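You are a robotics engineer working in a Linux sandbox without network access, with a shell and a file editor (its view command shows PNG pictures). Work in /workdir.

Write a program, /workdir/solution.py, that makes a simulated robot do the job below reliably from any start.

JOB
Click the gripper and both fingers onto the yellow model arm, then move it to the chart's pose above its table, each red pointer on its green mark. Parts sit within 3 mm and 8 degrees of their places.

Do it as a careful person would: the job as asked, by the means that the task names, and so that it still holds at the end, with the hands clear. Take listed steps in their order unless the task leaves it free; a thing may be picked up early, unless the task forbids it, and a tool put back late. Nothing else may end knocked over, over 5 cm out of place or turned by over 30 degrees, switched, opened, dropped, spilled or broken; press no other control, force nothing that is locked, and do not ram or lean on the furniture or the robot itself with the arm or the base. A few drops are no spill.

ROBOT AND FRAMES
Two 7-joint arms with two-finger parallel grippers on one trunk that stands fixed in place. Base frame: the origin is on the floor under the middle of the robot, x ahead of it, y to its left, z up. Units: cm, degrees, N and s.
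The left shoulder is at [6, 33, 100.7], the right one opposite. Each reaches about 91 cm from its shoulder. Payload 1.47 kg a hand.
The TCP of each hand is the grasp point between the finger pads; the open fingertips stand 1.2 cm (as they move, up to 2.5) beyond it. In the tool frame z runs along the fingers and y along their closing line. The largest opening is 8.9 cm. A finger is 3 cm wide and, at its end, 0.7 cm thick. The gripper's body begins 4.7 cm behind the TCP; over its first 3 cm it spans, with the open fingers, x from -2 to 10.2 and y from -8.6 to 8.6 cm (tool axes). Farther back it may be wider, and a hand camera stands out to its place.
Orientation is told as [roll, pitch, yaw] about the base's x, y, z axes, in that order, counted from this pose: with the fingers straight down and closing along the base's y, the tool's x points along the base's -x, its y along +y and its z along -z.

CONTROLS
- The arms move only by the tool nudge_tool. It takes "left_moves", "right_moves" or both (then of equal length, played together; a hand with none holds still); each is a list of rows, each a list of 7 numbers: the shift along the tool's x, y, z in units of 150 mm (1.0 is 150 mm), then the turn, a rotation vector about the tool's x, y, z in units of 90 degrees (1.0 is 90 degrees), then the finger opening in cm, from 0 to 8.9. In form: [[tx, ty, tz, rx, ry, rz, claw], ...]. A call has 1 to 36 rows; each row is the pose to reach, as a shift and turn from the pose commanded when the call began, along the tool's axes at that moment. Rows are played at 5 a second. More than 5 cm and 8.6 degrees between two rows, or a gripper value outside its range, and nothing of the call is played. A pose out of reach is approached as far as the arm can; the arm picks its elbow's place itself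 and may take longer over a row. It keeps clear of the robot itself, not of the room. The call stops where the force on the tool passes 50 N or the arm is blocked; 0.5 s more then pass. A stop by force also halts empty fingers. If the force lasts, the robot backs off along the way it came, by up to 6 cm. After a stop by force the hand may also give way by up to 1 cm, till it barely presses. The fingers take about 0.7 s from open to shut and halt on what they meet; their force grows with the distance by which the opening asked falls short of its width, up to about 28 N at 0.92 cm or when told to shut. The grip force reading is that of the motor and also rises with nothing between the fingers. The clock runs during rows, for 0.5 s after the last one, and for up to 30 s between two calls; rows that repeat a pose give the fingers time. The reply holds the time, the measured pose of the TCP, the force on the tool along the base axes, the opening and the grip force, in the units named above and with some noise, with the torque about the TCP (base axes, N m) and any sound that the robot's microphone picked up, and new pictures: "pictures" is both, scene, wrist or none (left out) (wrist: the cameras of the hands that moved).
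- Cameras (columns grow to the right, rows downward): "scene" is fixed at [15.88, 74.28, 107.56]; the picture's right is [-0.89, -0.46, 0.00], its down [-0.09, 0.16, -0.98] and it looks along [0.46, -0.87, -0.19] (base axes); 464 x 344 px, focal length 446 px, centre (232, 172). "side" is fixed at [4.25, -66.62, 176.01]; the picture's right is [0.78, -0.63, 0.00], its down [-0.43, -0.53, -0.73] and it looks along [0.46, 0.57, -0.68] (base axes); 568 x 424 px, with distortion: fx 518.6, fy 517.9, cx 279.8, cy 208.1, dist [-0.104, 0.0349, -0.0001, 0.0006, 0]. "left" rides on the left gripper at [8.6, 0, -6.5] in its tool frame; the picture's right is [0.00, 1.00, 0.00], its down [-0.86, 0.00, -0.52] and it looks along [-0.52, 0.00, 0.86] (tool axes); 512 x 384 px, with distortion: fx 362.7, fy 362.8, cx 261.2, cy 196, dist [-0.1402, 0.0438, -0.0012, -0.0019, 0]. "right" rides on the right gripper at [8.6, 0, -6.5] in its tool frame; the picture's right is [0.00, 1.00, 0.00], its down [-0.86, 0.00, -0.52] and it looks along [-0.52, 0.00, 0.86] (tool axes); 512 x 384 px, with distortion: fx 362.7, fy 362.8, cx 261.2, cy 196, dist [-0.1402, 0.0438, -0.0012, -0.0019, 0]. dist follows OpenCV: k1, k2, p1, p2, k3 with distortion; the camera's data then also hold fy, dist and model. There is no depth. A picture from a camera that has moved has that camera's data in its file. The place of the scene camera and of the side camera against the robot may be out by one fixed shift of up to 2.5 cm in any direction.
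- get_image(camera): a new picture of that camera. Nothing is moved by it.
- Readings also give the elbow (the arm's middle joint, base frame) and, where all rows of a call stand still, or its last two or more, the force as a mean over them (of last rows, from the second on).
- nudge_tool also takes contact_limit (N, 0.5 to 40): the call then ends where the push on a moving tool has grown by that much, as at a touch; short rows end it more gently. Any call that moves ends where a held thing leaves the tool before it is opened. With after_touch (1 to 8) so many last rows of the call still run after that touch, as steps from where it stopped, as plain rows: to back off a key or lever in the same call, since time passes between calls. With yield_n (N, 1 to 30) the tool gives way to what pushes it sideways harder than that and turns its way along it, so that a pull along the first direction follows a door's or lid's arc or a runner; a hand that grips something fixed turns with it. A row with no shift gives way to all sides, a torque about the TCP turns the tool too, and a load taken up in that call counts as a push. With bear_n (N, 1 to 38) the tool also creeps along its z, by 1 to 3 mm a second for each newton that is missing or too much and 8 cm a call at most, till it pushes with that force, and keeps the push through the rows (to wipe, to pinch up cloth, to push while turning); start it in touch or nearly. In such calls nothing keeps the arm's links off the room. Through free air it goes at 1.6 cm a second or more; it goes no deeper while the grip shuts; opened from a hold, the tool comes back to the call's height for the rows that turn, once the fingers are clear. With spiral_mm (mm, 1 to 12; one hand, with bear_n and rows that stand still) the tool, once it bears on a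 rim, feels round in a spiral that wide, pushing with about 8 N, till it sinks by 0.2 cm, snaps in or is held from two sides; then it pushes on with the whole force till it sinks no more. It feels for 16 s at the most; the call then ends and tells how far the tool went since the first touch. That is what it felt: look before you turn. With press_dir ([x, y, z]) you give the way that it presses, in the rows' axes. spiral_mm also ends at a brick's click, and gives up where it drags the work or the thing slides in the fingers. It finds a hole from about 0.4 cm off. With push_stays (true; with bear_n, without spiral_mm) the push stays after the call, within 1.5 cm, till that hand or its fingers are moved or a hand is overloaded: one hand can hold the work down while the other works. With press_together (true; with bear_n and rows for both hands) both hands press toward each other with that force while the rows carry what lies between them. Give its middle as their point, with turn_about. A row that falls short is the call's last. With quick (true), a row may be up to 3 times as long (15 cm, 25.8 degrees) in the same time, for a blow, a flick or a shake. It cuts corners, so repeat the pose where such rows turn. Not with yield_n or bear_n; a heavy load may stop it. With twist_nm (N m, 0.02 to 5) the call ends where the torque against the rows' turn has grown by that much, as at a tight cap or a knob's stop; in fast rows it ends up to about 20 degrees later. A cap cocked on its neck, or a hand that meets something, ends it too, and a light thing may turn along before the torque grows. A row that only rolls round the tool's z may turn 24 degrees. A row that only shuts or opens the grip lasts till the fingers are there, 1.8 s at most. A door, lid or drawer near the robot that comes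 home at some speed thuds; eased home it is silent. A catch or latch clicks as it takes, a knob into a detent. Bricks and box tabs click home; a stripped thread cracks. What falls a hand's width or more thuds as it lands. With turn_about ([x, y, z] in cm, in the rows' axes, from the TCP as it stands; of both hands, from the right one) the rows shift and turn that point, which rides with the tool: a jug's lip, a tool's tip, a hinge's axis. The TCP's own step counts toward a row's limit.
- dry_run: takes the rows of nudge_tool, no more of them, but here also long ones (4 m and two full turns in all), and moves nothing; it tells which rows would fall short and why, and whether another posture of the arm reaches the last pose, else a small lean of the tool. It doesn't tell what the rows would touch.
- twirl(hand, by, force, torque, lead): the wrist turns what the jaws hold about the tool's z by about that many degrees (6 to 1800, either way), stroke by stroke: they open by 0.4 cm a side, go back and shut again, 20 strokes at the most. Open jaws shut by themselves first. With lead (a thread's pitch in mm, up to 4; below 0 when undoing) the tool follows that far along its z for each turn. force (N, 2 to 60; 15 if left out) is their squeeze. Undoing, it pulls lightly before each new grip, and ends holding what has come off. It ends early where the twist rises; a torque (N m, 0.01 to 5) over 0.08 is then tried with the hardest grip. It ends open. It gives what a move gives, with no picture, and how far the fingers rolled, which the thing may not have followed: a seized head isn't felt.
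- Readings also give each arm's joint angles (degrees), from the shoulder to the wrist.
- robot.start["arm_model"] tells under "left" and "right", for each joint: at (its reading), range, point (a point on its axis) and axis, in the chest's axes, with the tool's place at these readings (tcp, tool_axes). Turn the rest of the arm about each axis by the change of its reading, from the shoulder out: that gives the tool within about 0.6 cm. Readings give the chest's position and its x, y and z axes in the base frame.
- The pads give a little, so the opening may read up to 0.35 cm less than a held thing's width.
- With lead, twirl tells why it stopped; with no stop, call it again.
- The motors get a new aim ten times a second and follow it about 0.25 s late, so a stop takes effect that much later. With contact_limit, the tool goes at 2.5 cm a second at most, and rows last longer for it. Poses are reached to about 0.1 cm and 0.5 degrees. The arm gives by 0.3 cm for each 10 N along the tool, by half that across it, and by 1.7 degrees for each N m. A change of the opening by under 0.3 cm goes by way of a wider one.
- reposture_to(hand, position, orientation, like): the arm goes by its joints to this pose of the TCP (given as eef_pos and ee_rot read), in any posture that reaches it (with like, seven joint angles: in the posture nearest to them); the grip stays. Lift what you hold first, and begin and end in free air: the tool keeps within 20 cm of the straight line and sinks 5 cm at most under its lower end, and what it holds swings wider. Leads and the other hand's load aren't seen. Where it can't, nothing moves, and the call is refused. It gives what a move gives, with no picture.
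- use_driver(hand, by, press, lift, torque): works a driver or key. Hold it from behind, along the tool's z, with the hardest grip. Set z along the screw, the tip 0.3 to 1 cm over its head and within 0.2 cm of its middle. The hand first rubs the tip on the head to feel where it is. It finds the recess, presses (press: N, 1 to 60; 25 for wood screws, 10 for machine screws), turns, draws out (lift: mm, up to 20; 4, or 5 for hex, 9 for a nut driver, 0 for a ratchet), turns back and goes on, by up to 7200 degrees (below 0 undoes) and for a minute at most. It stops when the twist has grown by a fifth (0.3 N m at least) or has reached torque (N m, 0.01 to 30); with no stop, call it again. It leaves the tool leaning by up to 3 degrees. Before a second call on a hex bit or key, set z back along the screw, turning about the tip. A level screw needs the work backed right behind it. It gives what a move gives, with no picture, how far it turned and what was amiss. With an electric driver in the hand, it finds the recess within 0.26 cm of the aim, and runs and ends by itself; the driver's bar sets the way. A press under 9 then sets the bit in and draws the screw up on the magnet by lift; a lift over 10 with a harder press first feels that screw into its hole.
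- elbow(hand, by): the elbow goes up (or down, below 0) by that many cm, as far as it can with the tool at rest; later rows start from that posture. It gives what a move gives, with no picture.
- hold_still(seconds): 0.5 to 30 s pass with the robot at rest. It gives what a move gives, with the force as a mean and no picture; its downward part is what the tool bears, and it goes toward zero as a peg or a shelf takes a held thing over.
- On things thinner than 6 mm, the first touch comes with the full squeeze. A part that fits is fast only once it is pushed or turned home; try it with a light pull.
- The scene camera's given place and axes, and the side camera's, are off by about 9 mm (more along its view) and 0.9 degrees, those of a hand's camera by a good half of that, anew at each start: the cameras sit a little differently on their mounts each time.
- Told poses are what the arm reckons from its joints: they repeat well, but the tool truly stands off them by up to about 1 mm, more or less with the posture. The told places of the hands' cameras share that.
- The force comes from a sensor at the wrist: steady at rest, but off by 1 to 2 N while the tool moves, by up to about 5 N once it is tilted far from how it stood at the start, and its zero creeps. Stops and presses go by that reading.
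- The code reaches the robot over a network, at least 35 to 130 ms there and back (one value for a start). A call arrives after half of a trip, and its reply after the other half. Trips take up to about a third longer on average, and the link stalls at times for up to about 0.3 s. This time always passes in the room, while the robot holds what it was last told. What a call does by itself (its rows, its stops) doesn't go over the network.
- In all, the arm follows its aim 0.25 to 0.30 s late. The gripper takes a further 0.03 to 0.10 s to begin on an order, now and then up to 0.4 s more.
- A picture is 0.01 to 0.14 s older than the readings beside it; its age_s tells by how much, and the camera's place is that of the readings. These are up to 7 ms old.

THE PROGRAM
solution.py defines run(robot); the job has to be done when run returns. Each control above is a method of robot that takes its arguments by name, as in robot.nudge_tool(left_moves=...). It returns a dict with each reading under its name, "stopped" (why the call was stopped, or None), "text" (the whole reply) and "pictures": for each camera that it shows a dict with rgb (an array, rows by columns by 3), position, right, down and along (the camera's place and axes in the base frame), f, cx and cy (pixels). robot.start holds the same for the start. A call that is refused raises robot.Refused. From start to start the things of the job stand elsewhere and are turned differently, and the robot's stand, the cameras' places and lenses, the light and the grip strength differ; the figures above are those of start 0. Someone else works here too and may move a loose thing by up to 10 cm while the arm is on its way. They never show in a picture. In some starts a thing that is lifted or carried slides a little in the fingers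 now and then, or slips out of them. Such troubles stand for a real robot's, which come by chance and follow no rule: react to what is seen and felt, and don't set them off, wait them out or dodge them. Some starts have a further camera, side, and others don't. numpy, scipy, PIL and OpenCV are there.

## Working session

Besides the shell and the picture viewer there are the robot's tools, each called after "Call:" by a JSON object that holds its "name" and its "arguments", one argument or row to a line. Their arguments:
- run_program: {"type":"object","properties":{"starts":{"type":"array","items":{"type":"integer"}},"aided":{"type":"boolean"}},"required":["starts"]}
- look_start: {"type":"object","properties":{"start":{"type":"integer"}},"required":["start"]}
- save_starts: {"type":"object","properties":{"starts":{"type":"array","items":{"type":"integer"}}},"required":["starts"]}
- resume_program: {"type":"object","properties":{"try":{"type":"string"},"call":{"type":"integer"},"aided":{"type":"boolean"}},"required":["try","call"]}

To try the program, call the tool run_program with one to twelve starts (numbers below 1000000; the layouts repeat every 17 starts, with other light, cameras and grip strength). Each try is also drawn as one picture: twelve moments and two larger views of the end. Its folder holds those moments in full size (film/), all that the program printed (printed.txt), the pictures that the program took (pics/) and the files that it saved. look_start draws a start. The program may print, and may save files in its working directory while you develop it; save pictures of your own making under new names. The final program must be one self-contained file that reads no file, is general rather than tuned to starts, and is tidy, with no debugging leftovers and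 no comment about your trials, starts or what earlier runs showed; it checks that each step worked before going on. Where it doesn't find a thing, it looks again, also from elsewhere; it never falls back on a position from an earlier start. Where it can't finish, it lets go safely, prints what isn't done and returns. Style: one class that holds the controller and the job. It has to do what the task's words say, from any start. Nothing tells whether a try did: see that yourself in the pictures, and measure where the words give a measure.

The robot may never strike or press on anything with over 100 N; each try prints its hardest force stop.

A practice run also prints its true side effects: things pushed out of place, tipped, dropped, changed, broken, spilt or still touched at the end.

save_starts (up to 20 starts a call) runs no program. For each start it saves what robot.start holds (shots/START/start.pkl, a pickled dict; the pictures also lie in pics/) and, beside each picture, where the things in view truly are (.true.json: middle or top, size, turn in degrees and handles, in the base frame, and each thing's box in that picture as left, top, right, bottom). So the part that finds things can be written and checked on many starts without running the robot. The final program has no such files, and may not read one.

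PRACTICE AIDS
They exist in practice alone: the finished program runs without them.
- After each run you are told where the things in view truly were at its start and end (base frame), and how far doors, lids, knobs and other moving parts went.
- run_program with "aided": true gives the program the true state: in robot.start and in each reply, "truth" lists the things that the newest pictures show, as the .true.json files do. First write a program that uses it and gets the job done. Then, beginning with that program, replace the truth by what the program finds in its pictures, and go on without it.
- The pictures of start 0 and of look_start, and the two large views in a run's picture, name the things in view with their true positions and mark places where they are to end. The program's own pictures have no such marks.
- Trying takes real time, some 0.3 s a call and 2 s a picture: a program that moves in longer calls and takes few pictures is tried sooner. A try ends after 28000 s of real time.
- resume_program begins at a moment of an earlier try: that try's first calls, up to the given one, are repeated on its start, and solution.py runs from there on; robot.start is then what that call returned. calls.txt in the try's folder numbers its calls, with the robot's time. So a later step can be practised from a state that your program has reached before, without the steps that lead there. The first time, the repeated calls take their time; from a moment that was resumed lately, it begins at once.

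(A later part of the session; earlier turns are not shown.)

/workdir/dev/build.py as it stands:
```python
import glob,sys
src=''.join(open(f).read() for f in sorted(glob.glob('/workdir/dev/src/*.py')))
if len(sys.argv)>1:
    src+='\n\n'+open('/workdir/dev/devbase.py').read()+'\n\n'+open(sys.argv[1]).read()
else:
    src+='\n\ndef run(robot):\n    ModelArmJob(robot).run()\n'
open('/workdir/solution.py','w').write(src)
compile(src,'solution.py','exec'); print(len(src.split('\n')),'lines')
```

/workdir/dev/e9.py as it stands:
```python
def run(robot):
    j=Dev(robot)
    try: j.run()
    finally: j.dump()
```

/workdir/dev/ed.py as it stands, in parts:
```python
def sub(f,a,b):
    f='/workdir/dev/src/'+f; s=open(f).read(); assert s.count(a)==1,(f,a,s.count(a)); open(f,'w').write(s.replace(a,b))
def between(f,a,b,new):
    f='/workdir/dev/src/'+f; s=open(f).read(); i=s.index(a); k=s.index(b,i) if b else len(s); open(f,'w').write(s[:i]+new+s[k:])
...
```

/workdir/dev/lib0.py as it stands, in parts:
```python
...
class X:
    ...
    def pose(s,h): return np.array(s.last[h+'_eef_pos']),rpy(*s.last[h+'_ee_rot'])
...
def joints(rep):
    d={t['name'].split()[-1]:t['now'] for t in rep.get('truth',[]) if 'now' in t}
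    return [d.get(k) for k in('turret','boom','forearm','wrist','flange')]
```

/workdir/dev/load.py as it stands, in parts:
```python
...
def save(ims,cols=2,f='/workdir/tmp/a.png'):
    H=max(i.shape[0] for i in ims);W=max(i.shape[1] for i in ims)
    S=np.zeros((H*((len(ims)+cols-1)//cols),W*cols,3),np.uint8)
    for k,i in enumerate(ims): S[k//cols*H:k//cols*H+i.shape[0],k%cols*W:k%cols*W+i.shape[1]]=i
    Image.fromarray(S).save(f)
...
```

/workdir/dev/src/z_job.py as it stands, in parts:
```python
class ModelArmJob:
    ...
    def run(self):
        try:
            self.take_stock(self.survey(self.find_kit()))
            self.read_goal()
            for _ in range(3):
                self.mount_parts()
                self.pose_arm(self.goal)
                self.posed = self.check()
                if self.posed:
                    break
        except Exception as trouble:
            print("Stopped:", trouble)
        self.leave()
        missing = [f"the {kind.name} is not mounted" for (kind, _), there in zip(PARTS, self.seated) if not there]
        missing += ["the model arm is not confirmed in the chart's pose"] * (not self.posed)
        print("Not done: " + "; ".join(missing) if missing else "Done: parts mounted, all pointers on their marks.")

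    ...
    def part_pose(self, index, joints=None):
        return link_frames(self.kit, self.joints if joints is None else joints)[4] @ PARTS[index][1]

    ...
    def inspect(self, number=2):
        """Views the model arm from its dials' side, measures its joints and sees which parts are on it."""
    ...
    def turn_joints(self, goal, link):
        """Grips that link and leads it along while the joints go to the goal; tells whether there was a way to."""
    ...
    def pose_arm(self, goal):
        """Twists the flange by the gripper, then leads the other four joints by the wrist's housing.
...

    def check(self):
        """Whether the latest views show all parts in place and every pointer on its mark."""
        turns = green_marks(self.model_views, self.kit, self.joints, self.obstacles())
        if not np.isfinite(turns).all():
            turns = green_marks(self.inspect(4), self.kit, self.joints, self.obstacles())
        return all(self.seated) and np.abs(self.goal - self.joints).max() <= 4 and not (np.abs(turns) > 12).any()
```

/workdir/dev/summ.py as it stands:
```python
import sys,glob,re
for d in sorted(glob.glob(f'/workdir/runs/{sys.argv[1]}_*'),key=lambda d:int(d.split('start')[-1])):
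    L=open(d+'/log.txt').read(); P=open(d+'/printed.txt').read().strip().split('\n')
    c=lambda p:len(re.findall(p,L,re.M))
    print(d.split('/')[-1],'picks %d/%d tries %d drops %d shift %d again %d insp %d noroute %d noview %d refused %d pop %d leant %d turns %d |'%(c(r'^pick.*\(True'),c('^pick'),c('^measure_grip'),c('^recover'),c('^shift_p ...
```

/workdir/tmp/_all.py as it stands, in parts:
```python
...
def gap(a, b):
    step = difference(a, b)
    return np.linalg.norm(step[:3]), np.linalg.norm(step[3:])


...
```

View /workdir/runs/032_start79/film.png

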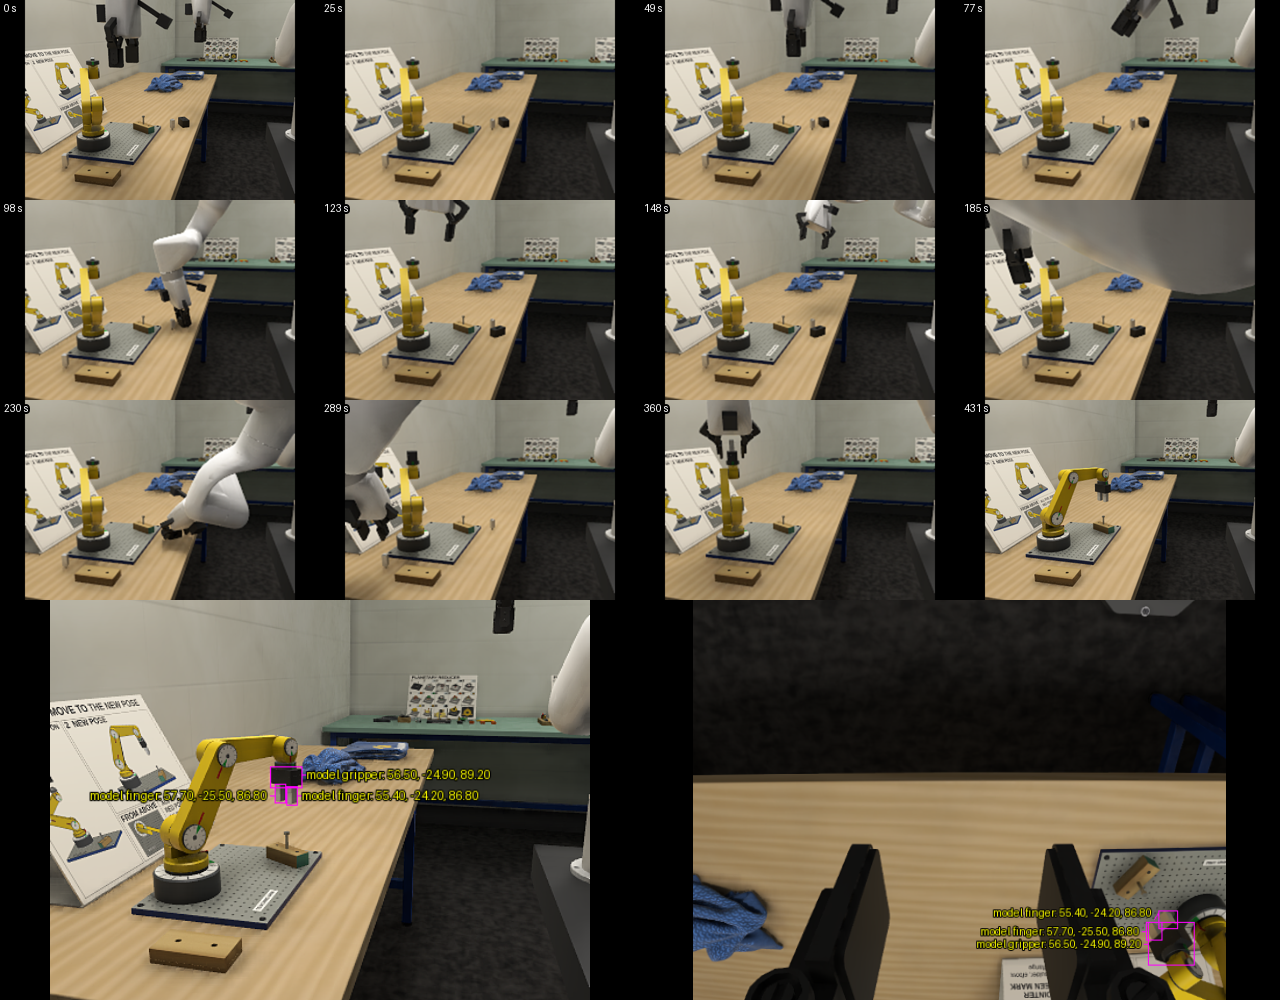

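View /workdir/start0/pics/000_scene.png

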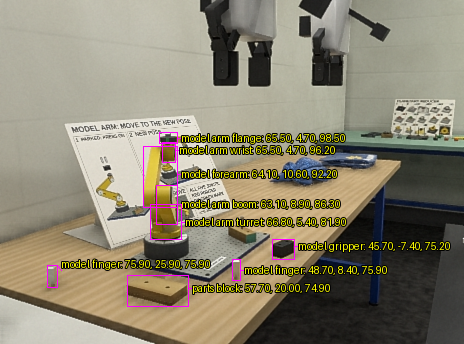

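```bash
cd /workdir/dev; cat ed.py; cat > /tmp/p.py <<'EOF'
from ed import *
sub(J, """                self.pose_arm(self.goal)
                self.posed = self.check()
""", """                self.pose_arm(self.goal)
                self.trim_pose()
                self.posed = self.check()
""")
sub(J, """    def check(self):
""", '''    def trim_pose(self):
        """Leads the wrist once more where the gripper has come to stand over 2 mm from its place in the chart's pose."""
        off = gap(self.part_pose(0), self.part_pose(0, self.goal))[0]
        if off > 0.2 and self.turn_joints(np.r_[self.goal[:4], self.joints[4]], 3):
            self.inspect()

    def check(self):
''')
EOF
PYTHONPATH=. python3 /tmp/p.py; grep -n "trim_pose" src/z_job.py; python3 build.py e9.py
```

```text
def sub(f,a,b):
    f='/workdir/dev/src/'+f; s=open(f).read(); assert s.count(a)==1,(f,a,s.count(a)); open(f,'w').write(s.replace(a,b))
def between(f,a,b,new):
    f='/workdir/dev/src/'+f; s=open(f).read(); i=s.index(a); k=s.index(b,i) if b else len(s); open(f,'w').write(s[:i]+new+s[k:])
J='z_job.py'
44:                self.trim_pose()
880:    def trim_pose(self):
1909 lines
```

Call:
{"name": "run_program", "arguments": {
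  "starts": [79,73,76,83,72,11],
  "aided": true
}}

```text
start 79: the program ran to its end; ended at 279 s after 173 calls; force stops 0; side effects: none; picture: runs/033_start79/film.png
truly, at the start (base frame, cm): model gripper middle [45.2, -36.0, 75.2], turned -58.0 degrees; model finger middle [48.2, -30.6, 75.9], turned -43.0 degrees; model finger middle [67.6, 2.4, 75.9], turned 100.0 degrees; model forearm middle [64.1, -4.4, 92.2], turned to 120.0 degrees (shut 0.0, open 120.0); model arm flange middle [65.5, -10.3, 98.5], turned to 0.0 degrees (shut -30.0, open 150.0); model arm wrist middle [65.5, -10.3, 96.2], turned to -60.0 degrees (shut -90.0, open 120.0); model arm boom middle [63.1, -6.1, 86.3], turned to -60.0 degrees (shut -60.0, open 60.0); model arm turret middle [66.8, -9.6, 81.9], turned to 30.0 degrees (shut -120.0, open 120.0); parts block middle [57.7, 5.0, 74.9], turned -90.0 degrees; red hose plug middle [46.4, 25.3, 74.7], turned -7.0 degrees; black hose plug middle [57.2, 26.3, 74.7], turned -7.0 degrees; yellow hose plug middle [53.6, 32.8, 74.7], turned -7.0 degrees; model arm chart middle [88.2, -24.0, 87.3], turned -90.0 degrees
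truly, at the end (base frame, cm): model gripper middle [56.6, -25.0, 89.2], turned 151.0 degrees; model finger middle [55.5, -24.3, 86.8], turned -29.0 degrees; model finger middle [57.8, -25.6, 86.8], turned 151.0 degrees
truly, parts that move: model forearm turns from 0 (shut) to 120 (open) degrees: 120 at the start, 60.1 to 120 on the way, 60.1 at the end; model arm flange turns from -30 (shut) to 150 (open) degrees: 0 at the start, 0 to 90.3 on the way, 90 at the end; model arm wrist turns from -90 (shut) to 120 (open) degrees: -60 at the start, -60.5 to 89.6 on the way, 89.5 at the end; model arm boom turns from -60 (shut) to 60 (open) degrees: -60 at the start, -60 to 30.1 on the way, 30.1 at the end; model arm turret turns from -120 (shut) to 120 (open) degrees: 30 at the start, -29.6 to 30 on the way, -29.6 at the end
Done: parts mounted, all pointers on their marks.
real 185 s, robot 149 s; calls 173, pics 26

start 73: the program ran to its end; ended at 252 s after 168 calls; force stops 0; side effects: none; picture: runs/033_start73/film.png
truly, at the start (base frame, cm): model gripper middle [42.8, -3.5, 75.2], turned -10.0 degrees; model finger middle [43.5, 2.6, 75.9], turned 106.0 degrees; model finger middle [45.3, 17.6, 75.9], turned 139.0 degrees; model forearm middle [59.1, 5.6, 92.2], turned to 120.0 degrees (shut 0.0, open 120.0); model arm flange middle [60.5, -0.3, 98.5], turned to 0.0 degrees (shut -30.0, open 150.0); model arm wrist middle [60.5, -0.3, 96.2], turned to -60.0 degrees (shut -90.0, open 120.0); model arm boom middle [58.1, 3.9, 86.3], turned to -60.0 degrees (shut -60.0, open 60.0); parts block middle [52.7, 15.0, 74.9], turned -90.0 degrees; red hose plug middle [41.4, 35.3, 74.7], turned -7.0 degrees; black hose plug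 middle [52.2, 36.3, 74.7], turned -7.0 degrees; model arm turret middle [61.8, 0.4, 81.9], turned to 30.0 degrees (shut -120.0, open 120.0); yellow hose plug middle [48.6, 42.8, 74.7], turned -7.0 degrees; blue hose plug middle [45.0, 46.8, 74.7], turned -7.0 degrees; green hose plug middle [55.8, 45.8, 74.7], turned -7.0 degrees
truly, at the end (base frame, cm): model gripper middle [51.4, -14.7, 89.3], turned 150.0 degrees; model finger middle [52.6, -15.4, 86.9], turned 152.0 degrees; model finger middle [50.3, -14.1, 86.9], turned -121.0 degrees; blue hose plug middle [45.0, 46.8, 74.7], turned -7.0 degrees
truly, parts that move: model forearm turns from 0 (shut) to 120 (open) degrees: 120 at the start, 60.1 to 120 on the way, 60.1 at the end; model arm flange turns from -30 (shut) to 150 (open) degrees: 0 at the start, 0 to 90 on the way, 90 at the end; model arm wrist turns from -90 (shut) to 120 (open) degrees: -60 at the start, -60.1 to 90.2 on the way, 90.2 at the end; model arm boom turns from -60 (shut) to 60 (open) degrees: -60 at the start, -60 to 30 on the way, 29.8 at the end; model arm turret turns from -120 (shut) to 120 (open) degrees: 30 at the start, -30.5 to 30.1 on the way, -30.5 at the end
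Done: parts mounted, all pointers on their marks.
real 181 s, robot 139 s; calls 168, pics 28

start 76: the program ran to its end; ended at 288 s after 187 calls; force stops 0; side effects: none; picture: runs/033_start76/film.png
truly, at the start (base frame, cm): model gripper middle [48.1, -24.6, 75.2], turned 83.0 degrees; model finger middle [56.1, 3.4, 76.9], turned 36.0 degrees; model finger middle [60.2, 7.4, 76.9], turned 8.0 degrees; model arm flange middle [65.5, 9.7, 98.5], turned to 0.0 degrees (shut -30.0, open 150.0); model forearm middle [64.1, 15.6, 92.2], turned to 120.0 degrees (shut 0.0, open 120.0); model arm wrist middle [65.5, 9.7, 96.2], turned to -60.0 degrees (shut -90.0, open 120.0); model arm boom middle [63.1, 13.9, 86.3], turned to -60.0 degrees (shut -60.0, open 60.0); model arm turret middle [66.8, 10.4, 81.9], turned to 30.0 degrees (shut -120.0, open 120.0); parts block middle [57.7, 25.0, 74.9], turned -90.0 degrees; red hose plug middle [46.4, 45.3, 74.7], turned -7.0 degrees; black hose plug middle [57.2, 46.3, 74.7], turned -7.0 degrees
truly, at the end (base frame, cm): model gripper middle [56.5, -4.9, 89.2], turned 150.0 degrees; model finger middle [57.7, -5.6, 86.8], turned -119.0 degrees; model finger middle [55.4, -4.3, 86.8], turned -30.0 degrees
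truly, parts that move: model arm flange turns from -30 (shut) to 150 (open) degrees: 0 at the start, 0 to 90.2 on the way, 90 at the end; model forearm turns from 0 (shut) to 120 (open) degrees: 120 at the start, 59.8 to 120 on the way, 59.8 at the end; model arm wrist turns from -90 (shut) to 120 (open) degrees: -60 at the start, -60.5 to 90 on the way, 90 at the end; model arm boom turns from -60 (shut) to 60 (open) degrees: -60 at the start, -60 to 30.5 on the way, 30.3 at the end; model arm turret turns from -120 (shut) to 120 (open) degrees: 30 at the start, -29.9 to 30 on the way, -29.9 at the end
Done: parts mounted, all pointers on their marks.
real 200 s, robot 155 s; calls 187, pics 29

start 83: the program ran to its end; ended at 279 s after 190 calls; force stops 0; side effects: none; picture: runs/033_start83/film.png
truly, at the start (base frame, cm): model gripper middle [40.0, -2.1, 75.2], turned -2.0 degrees; model finger middle [44.2, 5.7, 75.9], turned -49.0 degrees; model finger middle [54.9, 26.0, 75.9], turned -150.0 degrees; model forearm middle [59.1, 10.6, 92.2], turned to 120.0 degrees (shut 0.0, open 120.0); model arm flange middle [60.5, 4.7, 98.5], turned to 0.0 degrees (shut -30.0, open 150.0); model arm wrist middle [60.5, 4.7, 96.2], turned to -60.0 degrees (shut -90.0, open 120.0); model arm boom middle [58.1, 8.9, 86.3], turned to -60.0 degrees (shut -60.0, open 60.0); parts block middle [52.7, 20.0, 74.9], turned -90.0 degrees; model arm turret middle [61.8, 5.4, 81.9], turned to 30.0 degrees (shut -120.0, open 120.0); red hose plug middle [41.4, 40.3, 74.7], turned -7.0 degrees; black hose plug middle [52.2, 41.3, 74.7], turned -7.0 degrees; yellow hose plug middle [48.6, 47.8, 74.7], turned -7.0 degrees; blue hose plug middle [45.0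, 51.8, 74.7], turned -7.0 degrees; green hose plug middle [55.8, 50.8, 74.7], turned -7.0 degrees
truly, at the end (base frame, cm): model gripper middle [51.7, -9.9, 89.2], turned -29.0 degrees; model finger middle [52.8, -10.5, 86.8], turned -119.0 degrees; model finger middle [50.5, -9.3, 86.8], turned 151.0 degrees; red hose plug middle [41.4, 40.3, 74.7], turned -7.0 degrees; blue hose plug middle [45.0, 51.8, 74.7], turned -7.0 degrees
truly, parts that move: model forearm turns from 0 (shut) to 120 (open) degrees: 120 at the start, 60.2 to 120 on the way, 60.2 at the end; model arm flange turns from -30 (shut) to 150 (open) degrees: 0 at the start, -0.4 to 90 on the way, 90 at the end; model arm wrist turns from -90 (shut) to 120 (open) degrees: -60 at the start, -60.5 to 90.1 on the way, 90.1 at the end; model arm boom turns from -60 (shut) to 60 (open) degrees: -60 at the start, -60 to 30.3 on the way, 30 at the end; model arm turret turns from -120 (shut) to 120 (open) degrees: 30 at the start, -29.8 to 30 on the way, -29.5 at the end
Done: parts mounted, all pointers on their marks.
real 193 s, robot 155 s; calls 190, pics 33

start 72: the program ran to its end; ended at 303 s after 188 calls; force stops 0; side effects: none; picture: runs/033_start72/film.png
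truly, at the start (base frame, cm): model gripper middle [51.7, -20.6, 75.2], turned 115.0 degrees; model finger middle [39.9, 4.7, 76.9], turned -179.0 degrees; model finger middle [49.9, 20.1, 75.9], turned 55.0 degrees; model arm flange middle [45.5, 9.7, 98.5], turned to 0.0 degrees (shut -30.0, open 150.0); model forearm middle [44.1, 15.6, 92.2], turned to 120.0 degrees (shut 0.0, open 120.0); model arm wrist middle [45.5, 9.7, 96.2], turned to -60.0 degrees (shut -90.0, open 120.0); model arm boom middle [43.1, 13.9, 86.3], turned to -60.0 degrees (shut -60.0, open 60.0); model arm turret middle [46.8, 10.4, 81.9], turned to 30.0 degrees (shut -120.0, open 120.0); model arm chart middle [69.8, -17.1, 87.3], turned -87.0 degrees; parts block middle [37.7, 25.0, 74.9], turned -90.0 degrees; black hose plug middle [37.2, 46.3, 74.7], turned -7.0 degrees
truly, at the end (base frame, cm): model gripper middle [36.5, -4.9, 89.2], turned 150.0 degrees; model finger middle [37.6, -5.5, 86.8], turned 60.0 degrees; model finger middle [35.4, -4.2, 86.8], turned -30.0 degrees; blue hose plug middle [30.0, 56.8, 74.7], turned -7.0 degrees; yellow hose plug middle [33.6, 52.8, 74.7], turned -7.0 degrees; black hose plug middle [37.2, 46.3, 74.7], turned -7.0 degrees; green hose plug middle [40.8, 55.8, 74.7], turned -7.0 degrees
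truly, parts that move: model arm flange turns from -30 (shut) to 150 (open) degrees: 0 at the start, -0.1 to 90 on the way, 90 at the end; model forearm turns from 0 (shut) to 120 (open) degrees: 120 at the start, 59.9 to 120 on the way, 59.9 at the end; model arm wrist turns from -90 (shut) to 120 (open) degrees: -60 at the start, -60.6 to 90.1 on the way, 90.1 at the end; model arm boom turns from -60 (shut) to 60 (open) degrees: -60 at the start, -60 to 30.2 on the way, 30.2 at the end; model arm turret turns from -120 (shut) to 120 (open) degrees: 30 at the start, -30.2 to 30 on the way, -30.2 at the end
Done: parts mounted, all pointers on their marks.
real 209 s, robot 162 s; calls 188, pics 29

start 11: the program ran to its end; ended at 276 s after 165 calls; force stops 0; side effects: none; picture: runs/033_start11/film.png
truly, at the start (base frame, cm): model gripper middle [45.2, -36.0, 75.2], turned -58.0 degrees; model finger middle [48.2, -30.6, 75.9], turned -43.0 degrees; model finger middle [67.6, 2.4, 75.9], turned 100.0 degrees; model arm flange middle [65.5, -10.3, 98.5], turned to 0.0 degrees (shut -30.0, open 150.0); model forearm middle [64.1, -4.4, 92.2], turned to 120.0 degrees (shut 0.0, open 120.0); model arm wrist middle [65.5, -10.3, 96.2], turned to -60.0 degrees (shut -90.0, open 120.0); model arm boom middle [63.1, -6.1, 86.3], turned to -60.0 degrees (shut -60.0, open 60.0); model arm turret middle [66.8, -9.6, 81.9], turned to 30.0 degrees (shut -120.0, open 120.0); parts block middle [57.7, 5.0, 74.9], turned -90.0 degrees; red hose plug middle [46.4, 25.3, 74.7], turned -7.0 degrees
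truly, at the end (base frame, cm): model gripper middle [56.6, -24.9, 89.4], turned 149.0 degrees; model finger middle [57.7, -25.6, 87.0], turned -30.0 degrees; model finger middle [55.4, -24.3, 87.0], turned 150.0 degrees
truly, parts that move: model arm flange turns from -30 (shut) to 150 (open) degrees: 0 at the start, 0 to 90 on the way, 90 at the end; model forearm turns from 0 (shut) to 120 (open) degrees: 120 at the start, 59.7 to 120 on the way, 59.7 at the end; model arm wrist turns from -90 (shut) to 120 (open) degrees: -60 at the start, -60 to 90 on the way, 90 at the end; model arm boom turns from -60 (shut) to 60 (open) degrees: -60 at the start, -60 to 29.8 on the way, 29.8 at the end; model arm turret turns from -120 (shut) to 120 (open) degrees: 30 at the start, -29.9 to 30 on the way, -29.9 at the end
Done: parts mounted, all pointers on their marks.
real 191 s, robot 147 s; calls 165, pics 26
```

```bash
cd /workdir; python3 dev/summ.py 033; for s in 79 73 76 83 72 11; do echo == $s; grep -E "^inspect|^turn_joints" runs/033_start$s/log.txt | tail -n +3 | cut -c1-150; done; ls runs/032_start79 runs/032_start79/pics | head -80
```

```text
033_start11 picks 3/3 tries 3 drops 0 shift 0 again 0 insp 2 noroute 0 noview 0 refused 0 pop 0 leant 0 turns 2 | Done: parts mounted, all pointers on their marks.
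033_start72 picks 3/3 tries 3 drops 0 shift 0 again 0 insp 3 noroute 0 noview 0 refused 0 pop 0 leant 0 turns 3 | Done: parts mounted, all pointers on their marks.
033_start73 picks 3/3 tries 3 drops 0 shift 0 again 0 insp 3 noroute 0 noview 0 refused 2 pop 0 leant 0 turns 3 | Done: parts mounted, all pointers on their marks.
033_start76 picks 3/3 tries 3 drops 0 shift 0 again 0 insp 3 noroute 0 noview 0 refused 1 pop 0 leant 0 turns 3 | Done: parts mounted, all pointers on their marks.
033_start79 picks 3/3 tries 3 drops 0 shift 0 again 0 insp 2 noroute 0 noview 0 refused 0 pop 0 leant 0 turns 2 | Done: parts mounted, all pointers on their marks.
033_start83 picks 3/4 tries 3 drops 0 shift 0 again 0 insp 3 noroute 0 noview 0 refused 0 pop 0 leant 0 turns 3 | Done: parts mounted, all pointers on their marks.
== 79
turn_joints [145-161 v23 cpu 2] (True, 3, array([-30.,  30.,  60.,  90.,  90.]), [-29.6, 30.1, 60.1, 89.5, 90.0])
inspect [161-171 v25 cpu 5] (array([-29.78,  29.68,  60.62,  89.43,  89.57]), [-29.6, 30.1, 60.1, 89.5, 90.0], array([-0.48, -1.57,  1.  ,  1.  , -0. 
== 73
turn_joints [131-141 v23 cpu 2] (True, 3, array([-30.,  30.,  60.,  90.,  90.]), [-29.9, 30.0, 60.3, 89.4, 90.0])
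inspect [141-151 v25 cpu 5] (array([-29.42,  29.44,  61.55,  88.4 ,  90.87]), [-29.9, 30.0, 60.3, 89.4, 90.0], array([-1.  , -5.  , -0.  , -1.  ,  0.5
turn_joints [151-160 v25 cpu 0] (True, 3, array([-30.  ,  30.  ,  60.  ,  90.  ,  90.87]), [-30.5, 29.8, 60.1, 90.2, 90.0])
inspect [160-167 v27 cpu 1] (array([-30.79,  29.64,  60.54,  90.07,  90.18]), [-30.5, 29.8, 60.1, 90.2, 90.0], array([-1.43, -1.  ,  1.62, -0.56,  1.1
== 76
turn_joints [142-155 v24 cpu 3] (True, 3, array([-30.,  30.,  60.,  90.,  90.]), [-29.9, 30.2, 61.0, 89.2, 90.0])
inspect [155-167 v26 cpu 5] (array([-30.08,  30.18,  61.02,  88.95,  90.63]), [-29.9, 30.2, 61.0, 89.2, 90.0], array([-1.26,  1.  , -0.  ,  2.25,  0.1
turn_joints [167-177 v26 cpu 0] (True, 3, array([-30.  ,  30.  ,  60.  ,  90.  ,  90.63]), [-29.9, 30.3, 59.8, 90.0, 90.0])
inspect [177-185 v28 cpu 1] (array([-29.59,  30.14,  60.26,  89.6 ,  90.3 ]), [-29.9, 30.3, 59.8, 90.0, 90.0], array([-0.9 , -1.  ,  0.57,  0.52, -0.4
== 83
turn_joints [150-161 v28 cpu 2] (True, 3, array([-30.,  30.,  60.,  90.,  90.]), [-29.8, 30.3, 61.4, 89.2, 90.0])
inspect [161-171 v30 cpu 5] (array([-30.28,  30.  ,  61.76,  89.23,  89.23]), [-29.8, 30.3, 61.4, 89.2, 90.0], array([-1.43,  0.59,  2.  ,  0.  ,  2.1
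turn_joints [171-182 v30 cpu 1] (True, 3, array([-30.  ,  30.  ,  60.  ,  90.  ,  89.23]), [-29.5, 30.0, 60.2, 90.1, 90.0])
inspect [182-189 v32 cpu 1] (array([-29.34,  30.63,  59.91,  89.51,  89.93]), [-29.5, 30.0, 60.2, 90.1, 90.0], array([-3.26,  7.48,  2.  , -0.92,  0. 
== 72
turn_joints [140-156 v24 cpu 3] (True, 3, array([-30.,  30.,  60.,  90.,  90.]), [-29.7, 29.8, 61.4, 89.1, 90.0])
inspect [156-168 v26 cpu 6] (array([-29.51,  29.96,  61.11,  89.04,  90.28]), [-29.7, 29.8, 61.4, 89.1, 90.0], array([ 0.2 ,  1.  , -2.  ,  0.  ,  0.5
turn_joints [168-176 v26 cpu 1] (True, 3, array([-30.  ,  30.  ,  60.  ,  90.  ,  90.28]), [-30.2, 30.2, 59.9, 90.1, 90.0])
inspect [176-186 v28 cpu 2] (array([-30.13,  30.26,  59.58,  90.  ,  90.5 ]), [-30.2, 30.2, 59.9, 90.1, 90.0], array([ 0.74,  1.52,  0.  , -0.56,  1.0
== 11
turn_joints [136-153 v23 cpu 2] (True, 3, array([-30.,  30.,  60.,  90.,  90.]), [-29.9, 29.8, 59.7, 90.0, 90.0])
inspect [153-163 v25 cpu 5] (array([-29.77,  29.97,  59.8 ,  89.58,  91.01]), [-29.9, 29.8, 59.7, 90.0, 90.0], array([-1.91,  1.  ,  0.  ,  0.  ,  2.1
runs/032_start79:
calls.txt
film
film.png
pics
printed.txt
solution.py

runs/032_start79/pics:
000_left.json
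000_left.png
000_right.json
000_right.png
000_scene.json
000_scene.png
000_side.json
000_side.png
013_right.json
013_right.png
017_right.json
017_right.png
024_right.json
024_right.png
031_right.json
031_right.png
035_right.json
035_right.png
045_left.json
045_left.png
050_left.json
050_left.png
057_left.json
057_left.png
062_left.json
062_left.png
065_left.json
065_left.png
069_left.json
069_left.png
075_right.json
075_right.png
080_right.json
080_right.png
084_right.json
084_right.png
102_right.json
102_right.png
107_right.json
107_right.png
113_right.json
113_right.png
118_right.json
118_right.png
122_right.json
122_right.png
129_right.json
129_right.png
133_right.json
133_right.png
140_right.json
140_right.png
147_right.json
147_right.png
150_right.json
150_right.png
158_left.json
158_left.png
162_left.json
162_left.png
169_left.json
169_left.png
174_left.json
174_left.png
177_left.json
177_left.png
183_left.json
183_left.png
186_left.json
186_left.png
203_left.json
```

```bash
cd /workdir/dev; cat > /tmp/p.py <<'EOF'
from ed import *
between(J, "    def trim_pose(self):", "    def check(self):", '''    def trim_pose(self):
        """Leads the wrist once more where the boom and forearm leave the gripper over 2 mm from its place."""
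        goal = np.r_[self.joints[0], self.goal[1:4], self.joints[4]]
        if gap(self.part_pose(0), self.part_pose(0, goal))[0] > 0.2 and self.turn_joints(goal, 3):
            self.inspect()

''')
EOF
PYTHONPATH=. python3 /tmp/p.py
cd /workdir; python3 - <<'EOF'
import glob
from PIL import Image, ImageDraw
fs=sorted(glob.glob('runs/032_start79/pics/*.png'))
print([f.split('/')[-1][:-4] for f in fs])
sel=[f for f in fs if f.split('/')[-1][:3] in ('013','017','024','075','080','084','102','107','113','118','122','129')]
W,H=512,384
im=Image.new('RGB',(W*3,H*4))
for i,f in enumerate(sel):
    p=Image.open(f).convert('RGB'); ImageDraw.Draw(p).text((4,4),f.split('/')[-1],fill='red'); im.paste(p,(i%3*W,i//3*H))
im.save('tmp/s79.png')
EOF
```

```text
['000_left', '000_right', '000_scene', '000_side', '013_right', '017_right', '024_right', '031_right', '035_right', '045_left', '050_left', '057_left', '062_left', '065_left', '069_left', '075_right', '080_right', '084_right', '102_right', '107_right', '113_right', '118_right', '122_right', '129_right', '133_right', '140_right', '147_right', '150_right', '158_left', '162_left', '169_left', '174_left', '177_left', '183_left', '186_left', '203_left', '206_left', '211_right', '216_right', '220_right', '228_right', '235_right', '244_left', '247_left', '254_left', '261_left', '266_left', '270_left', '279_left', '286_left', '322_left', '327_left']
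```

View /workdir/tmp/s79.png

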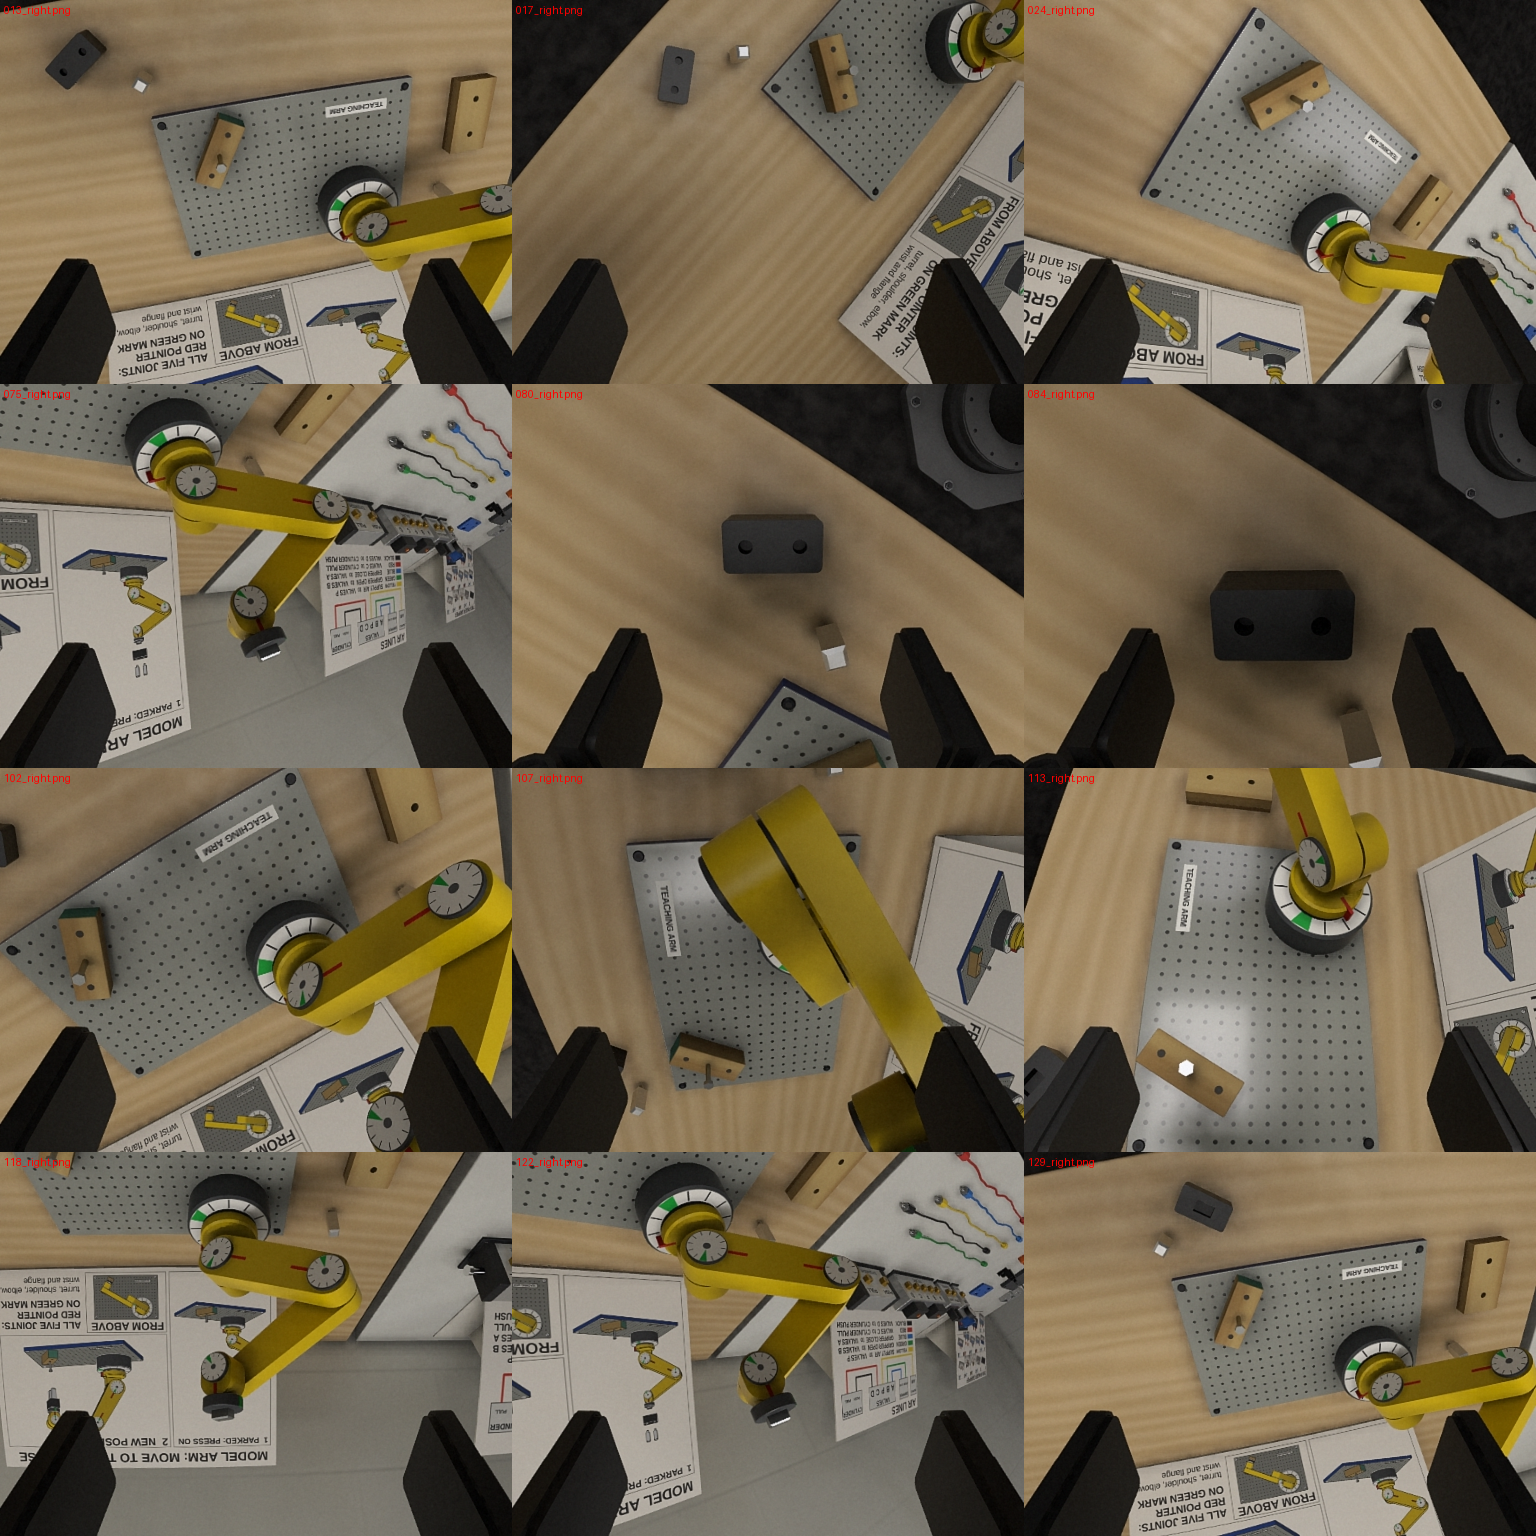

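```bash
cd /workdir/dev; python3 build.py; cp ../solution.py ../tmp/clean_034.py; diff ../tmp/clean_032.py ../solution.py
```

```text
1836 lines
983a984
>                 self.trim_pose()
1817a1819,1824
> 
>     def trim_pose(self):
>         """Leads the wrist once more where the boom and forearm leave the gripper over 2 mm from its place."""
>         goal = np.r_[self.joints[0], self.goal[1:4], self.joints[4]]
>         if gap(self.part_pose(0), self.part_pose(0, goal))[0] > 0.2 and self.turn_joints(goal, 3):
>             self.inspect()
```

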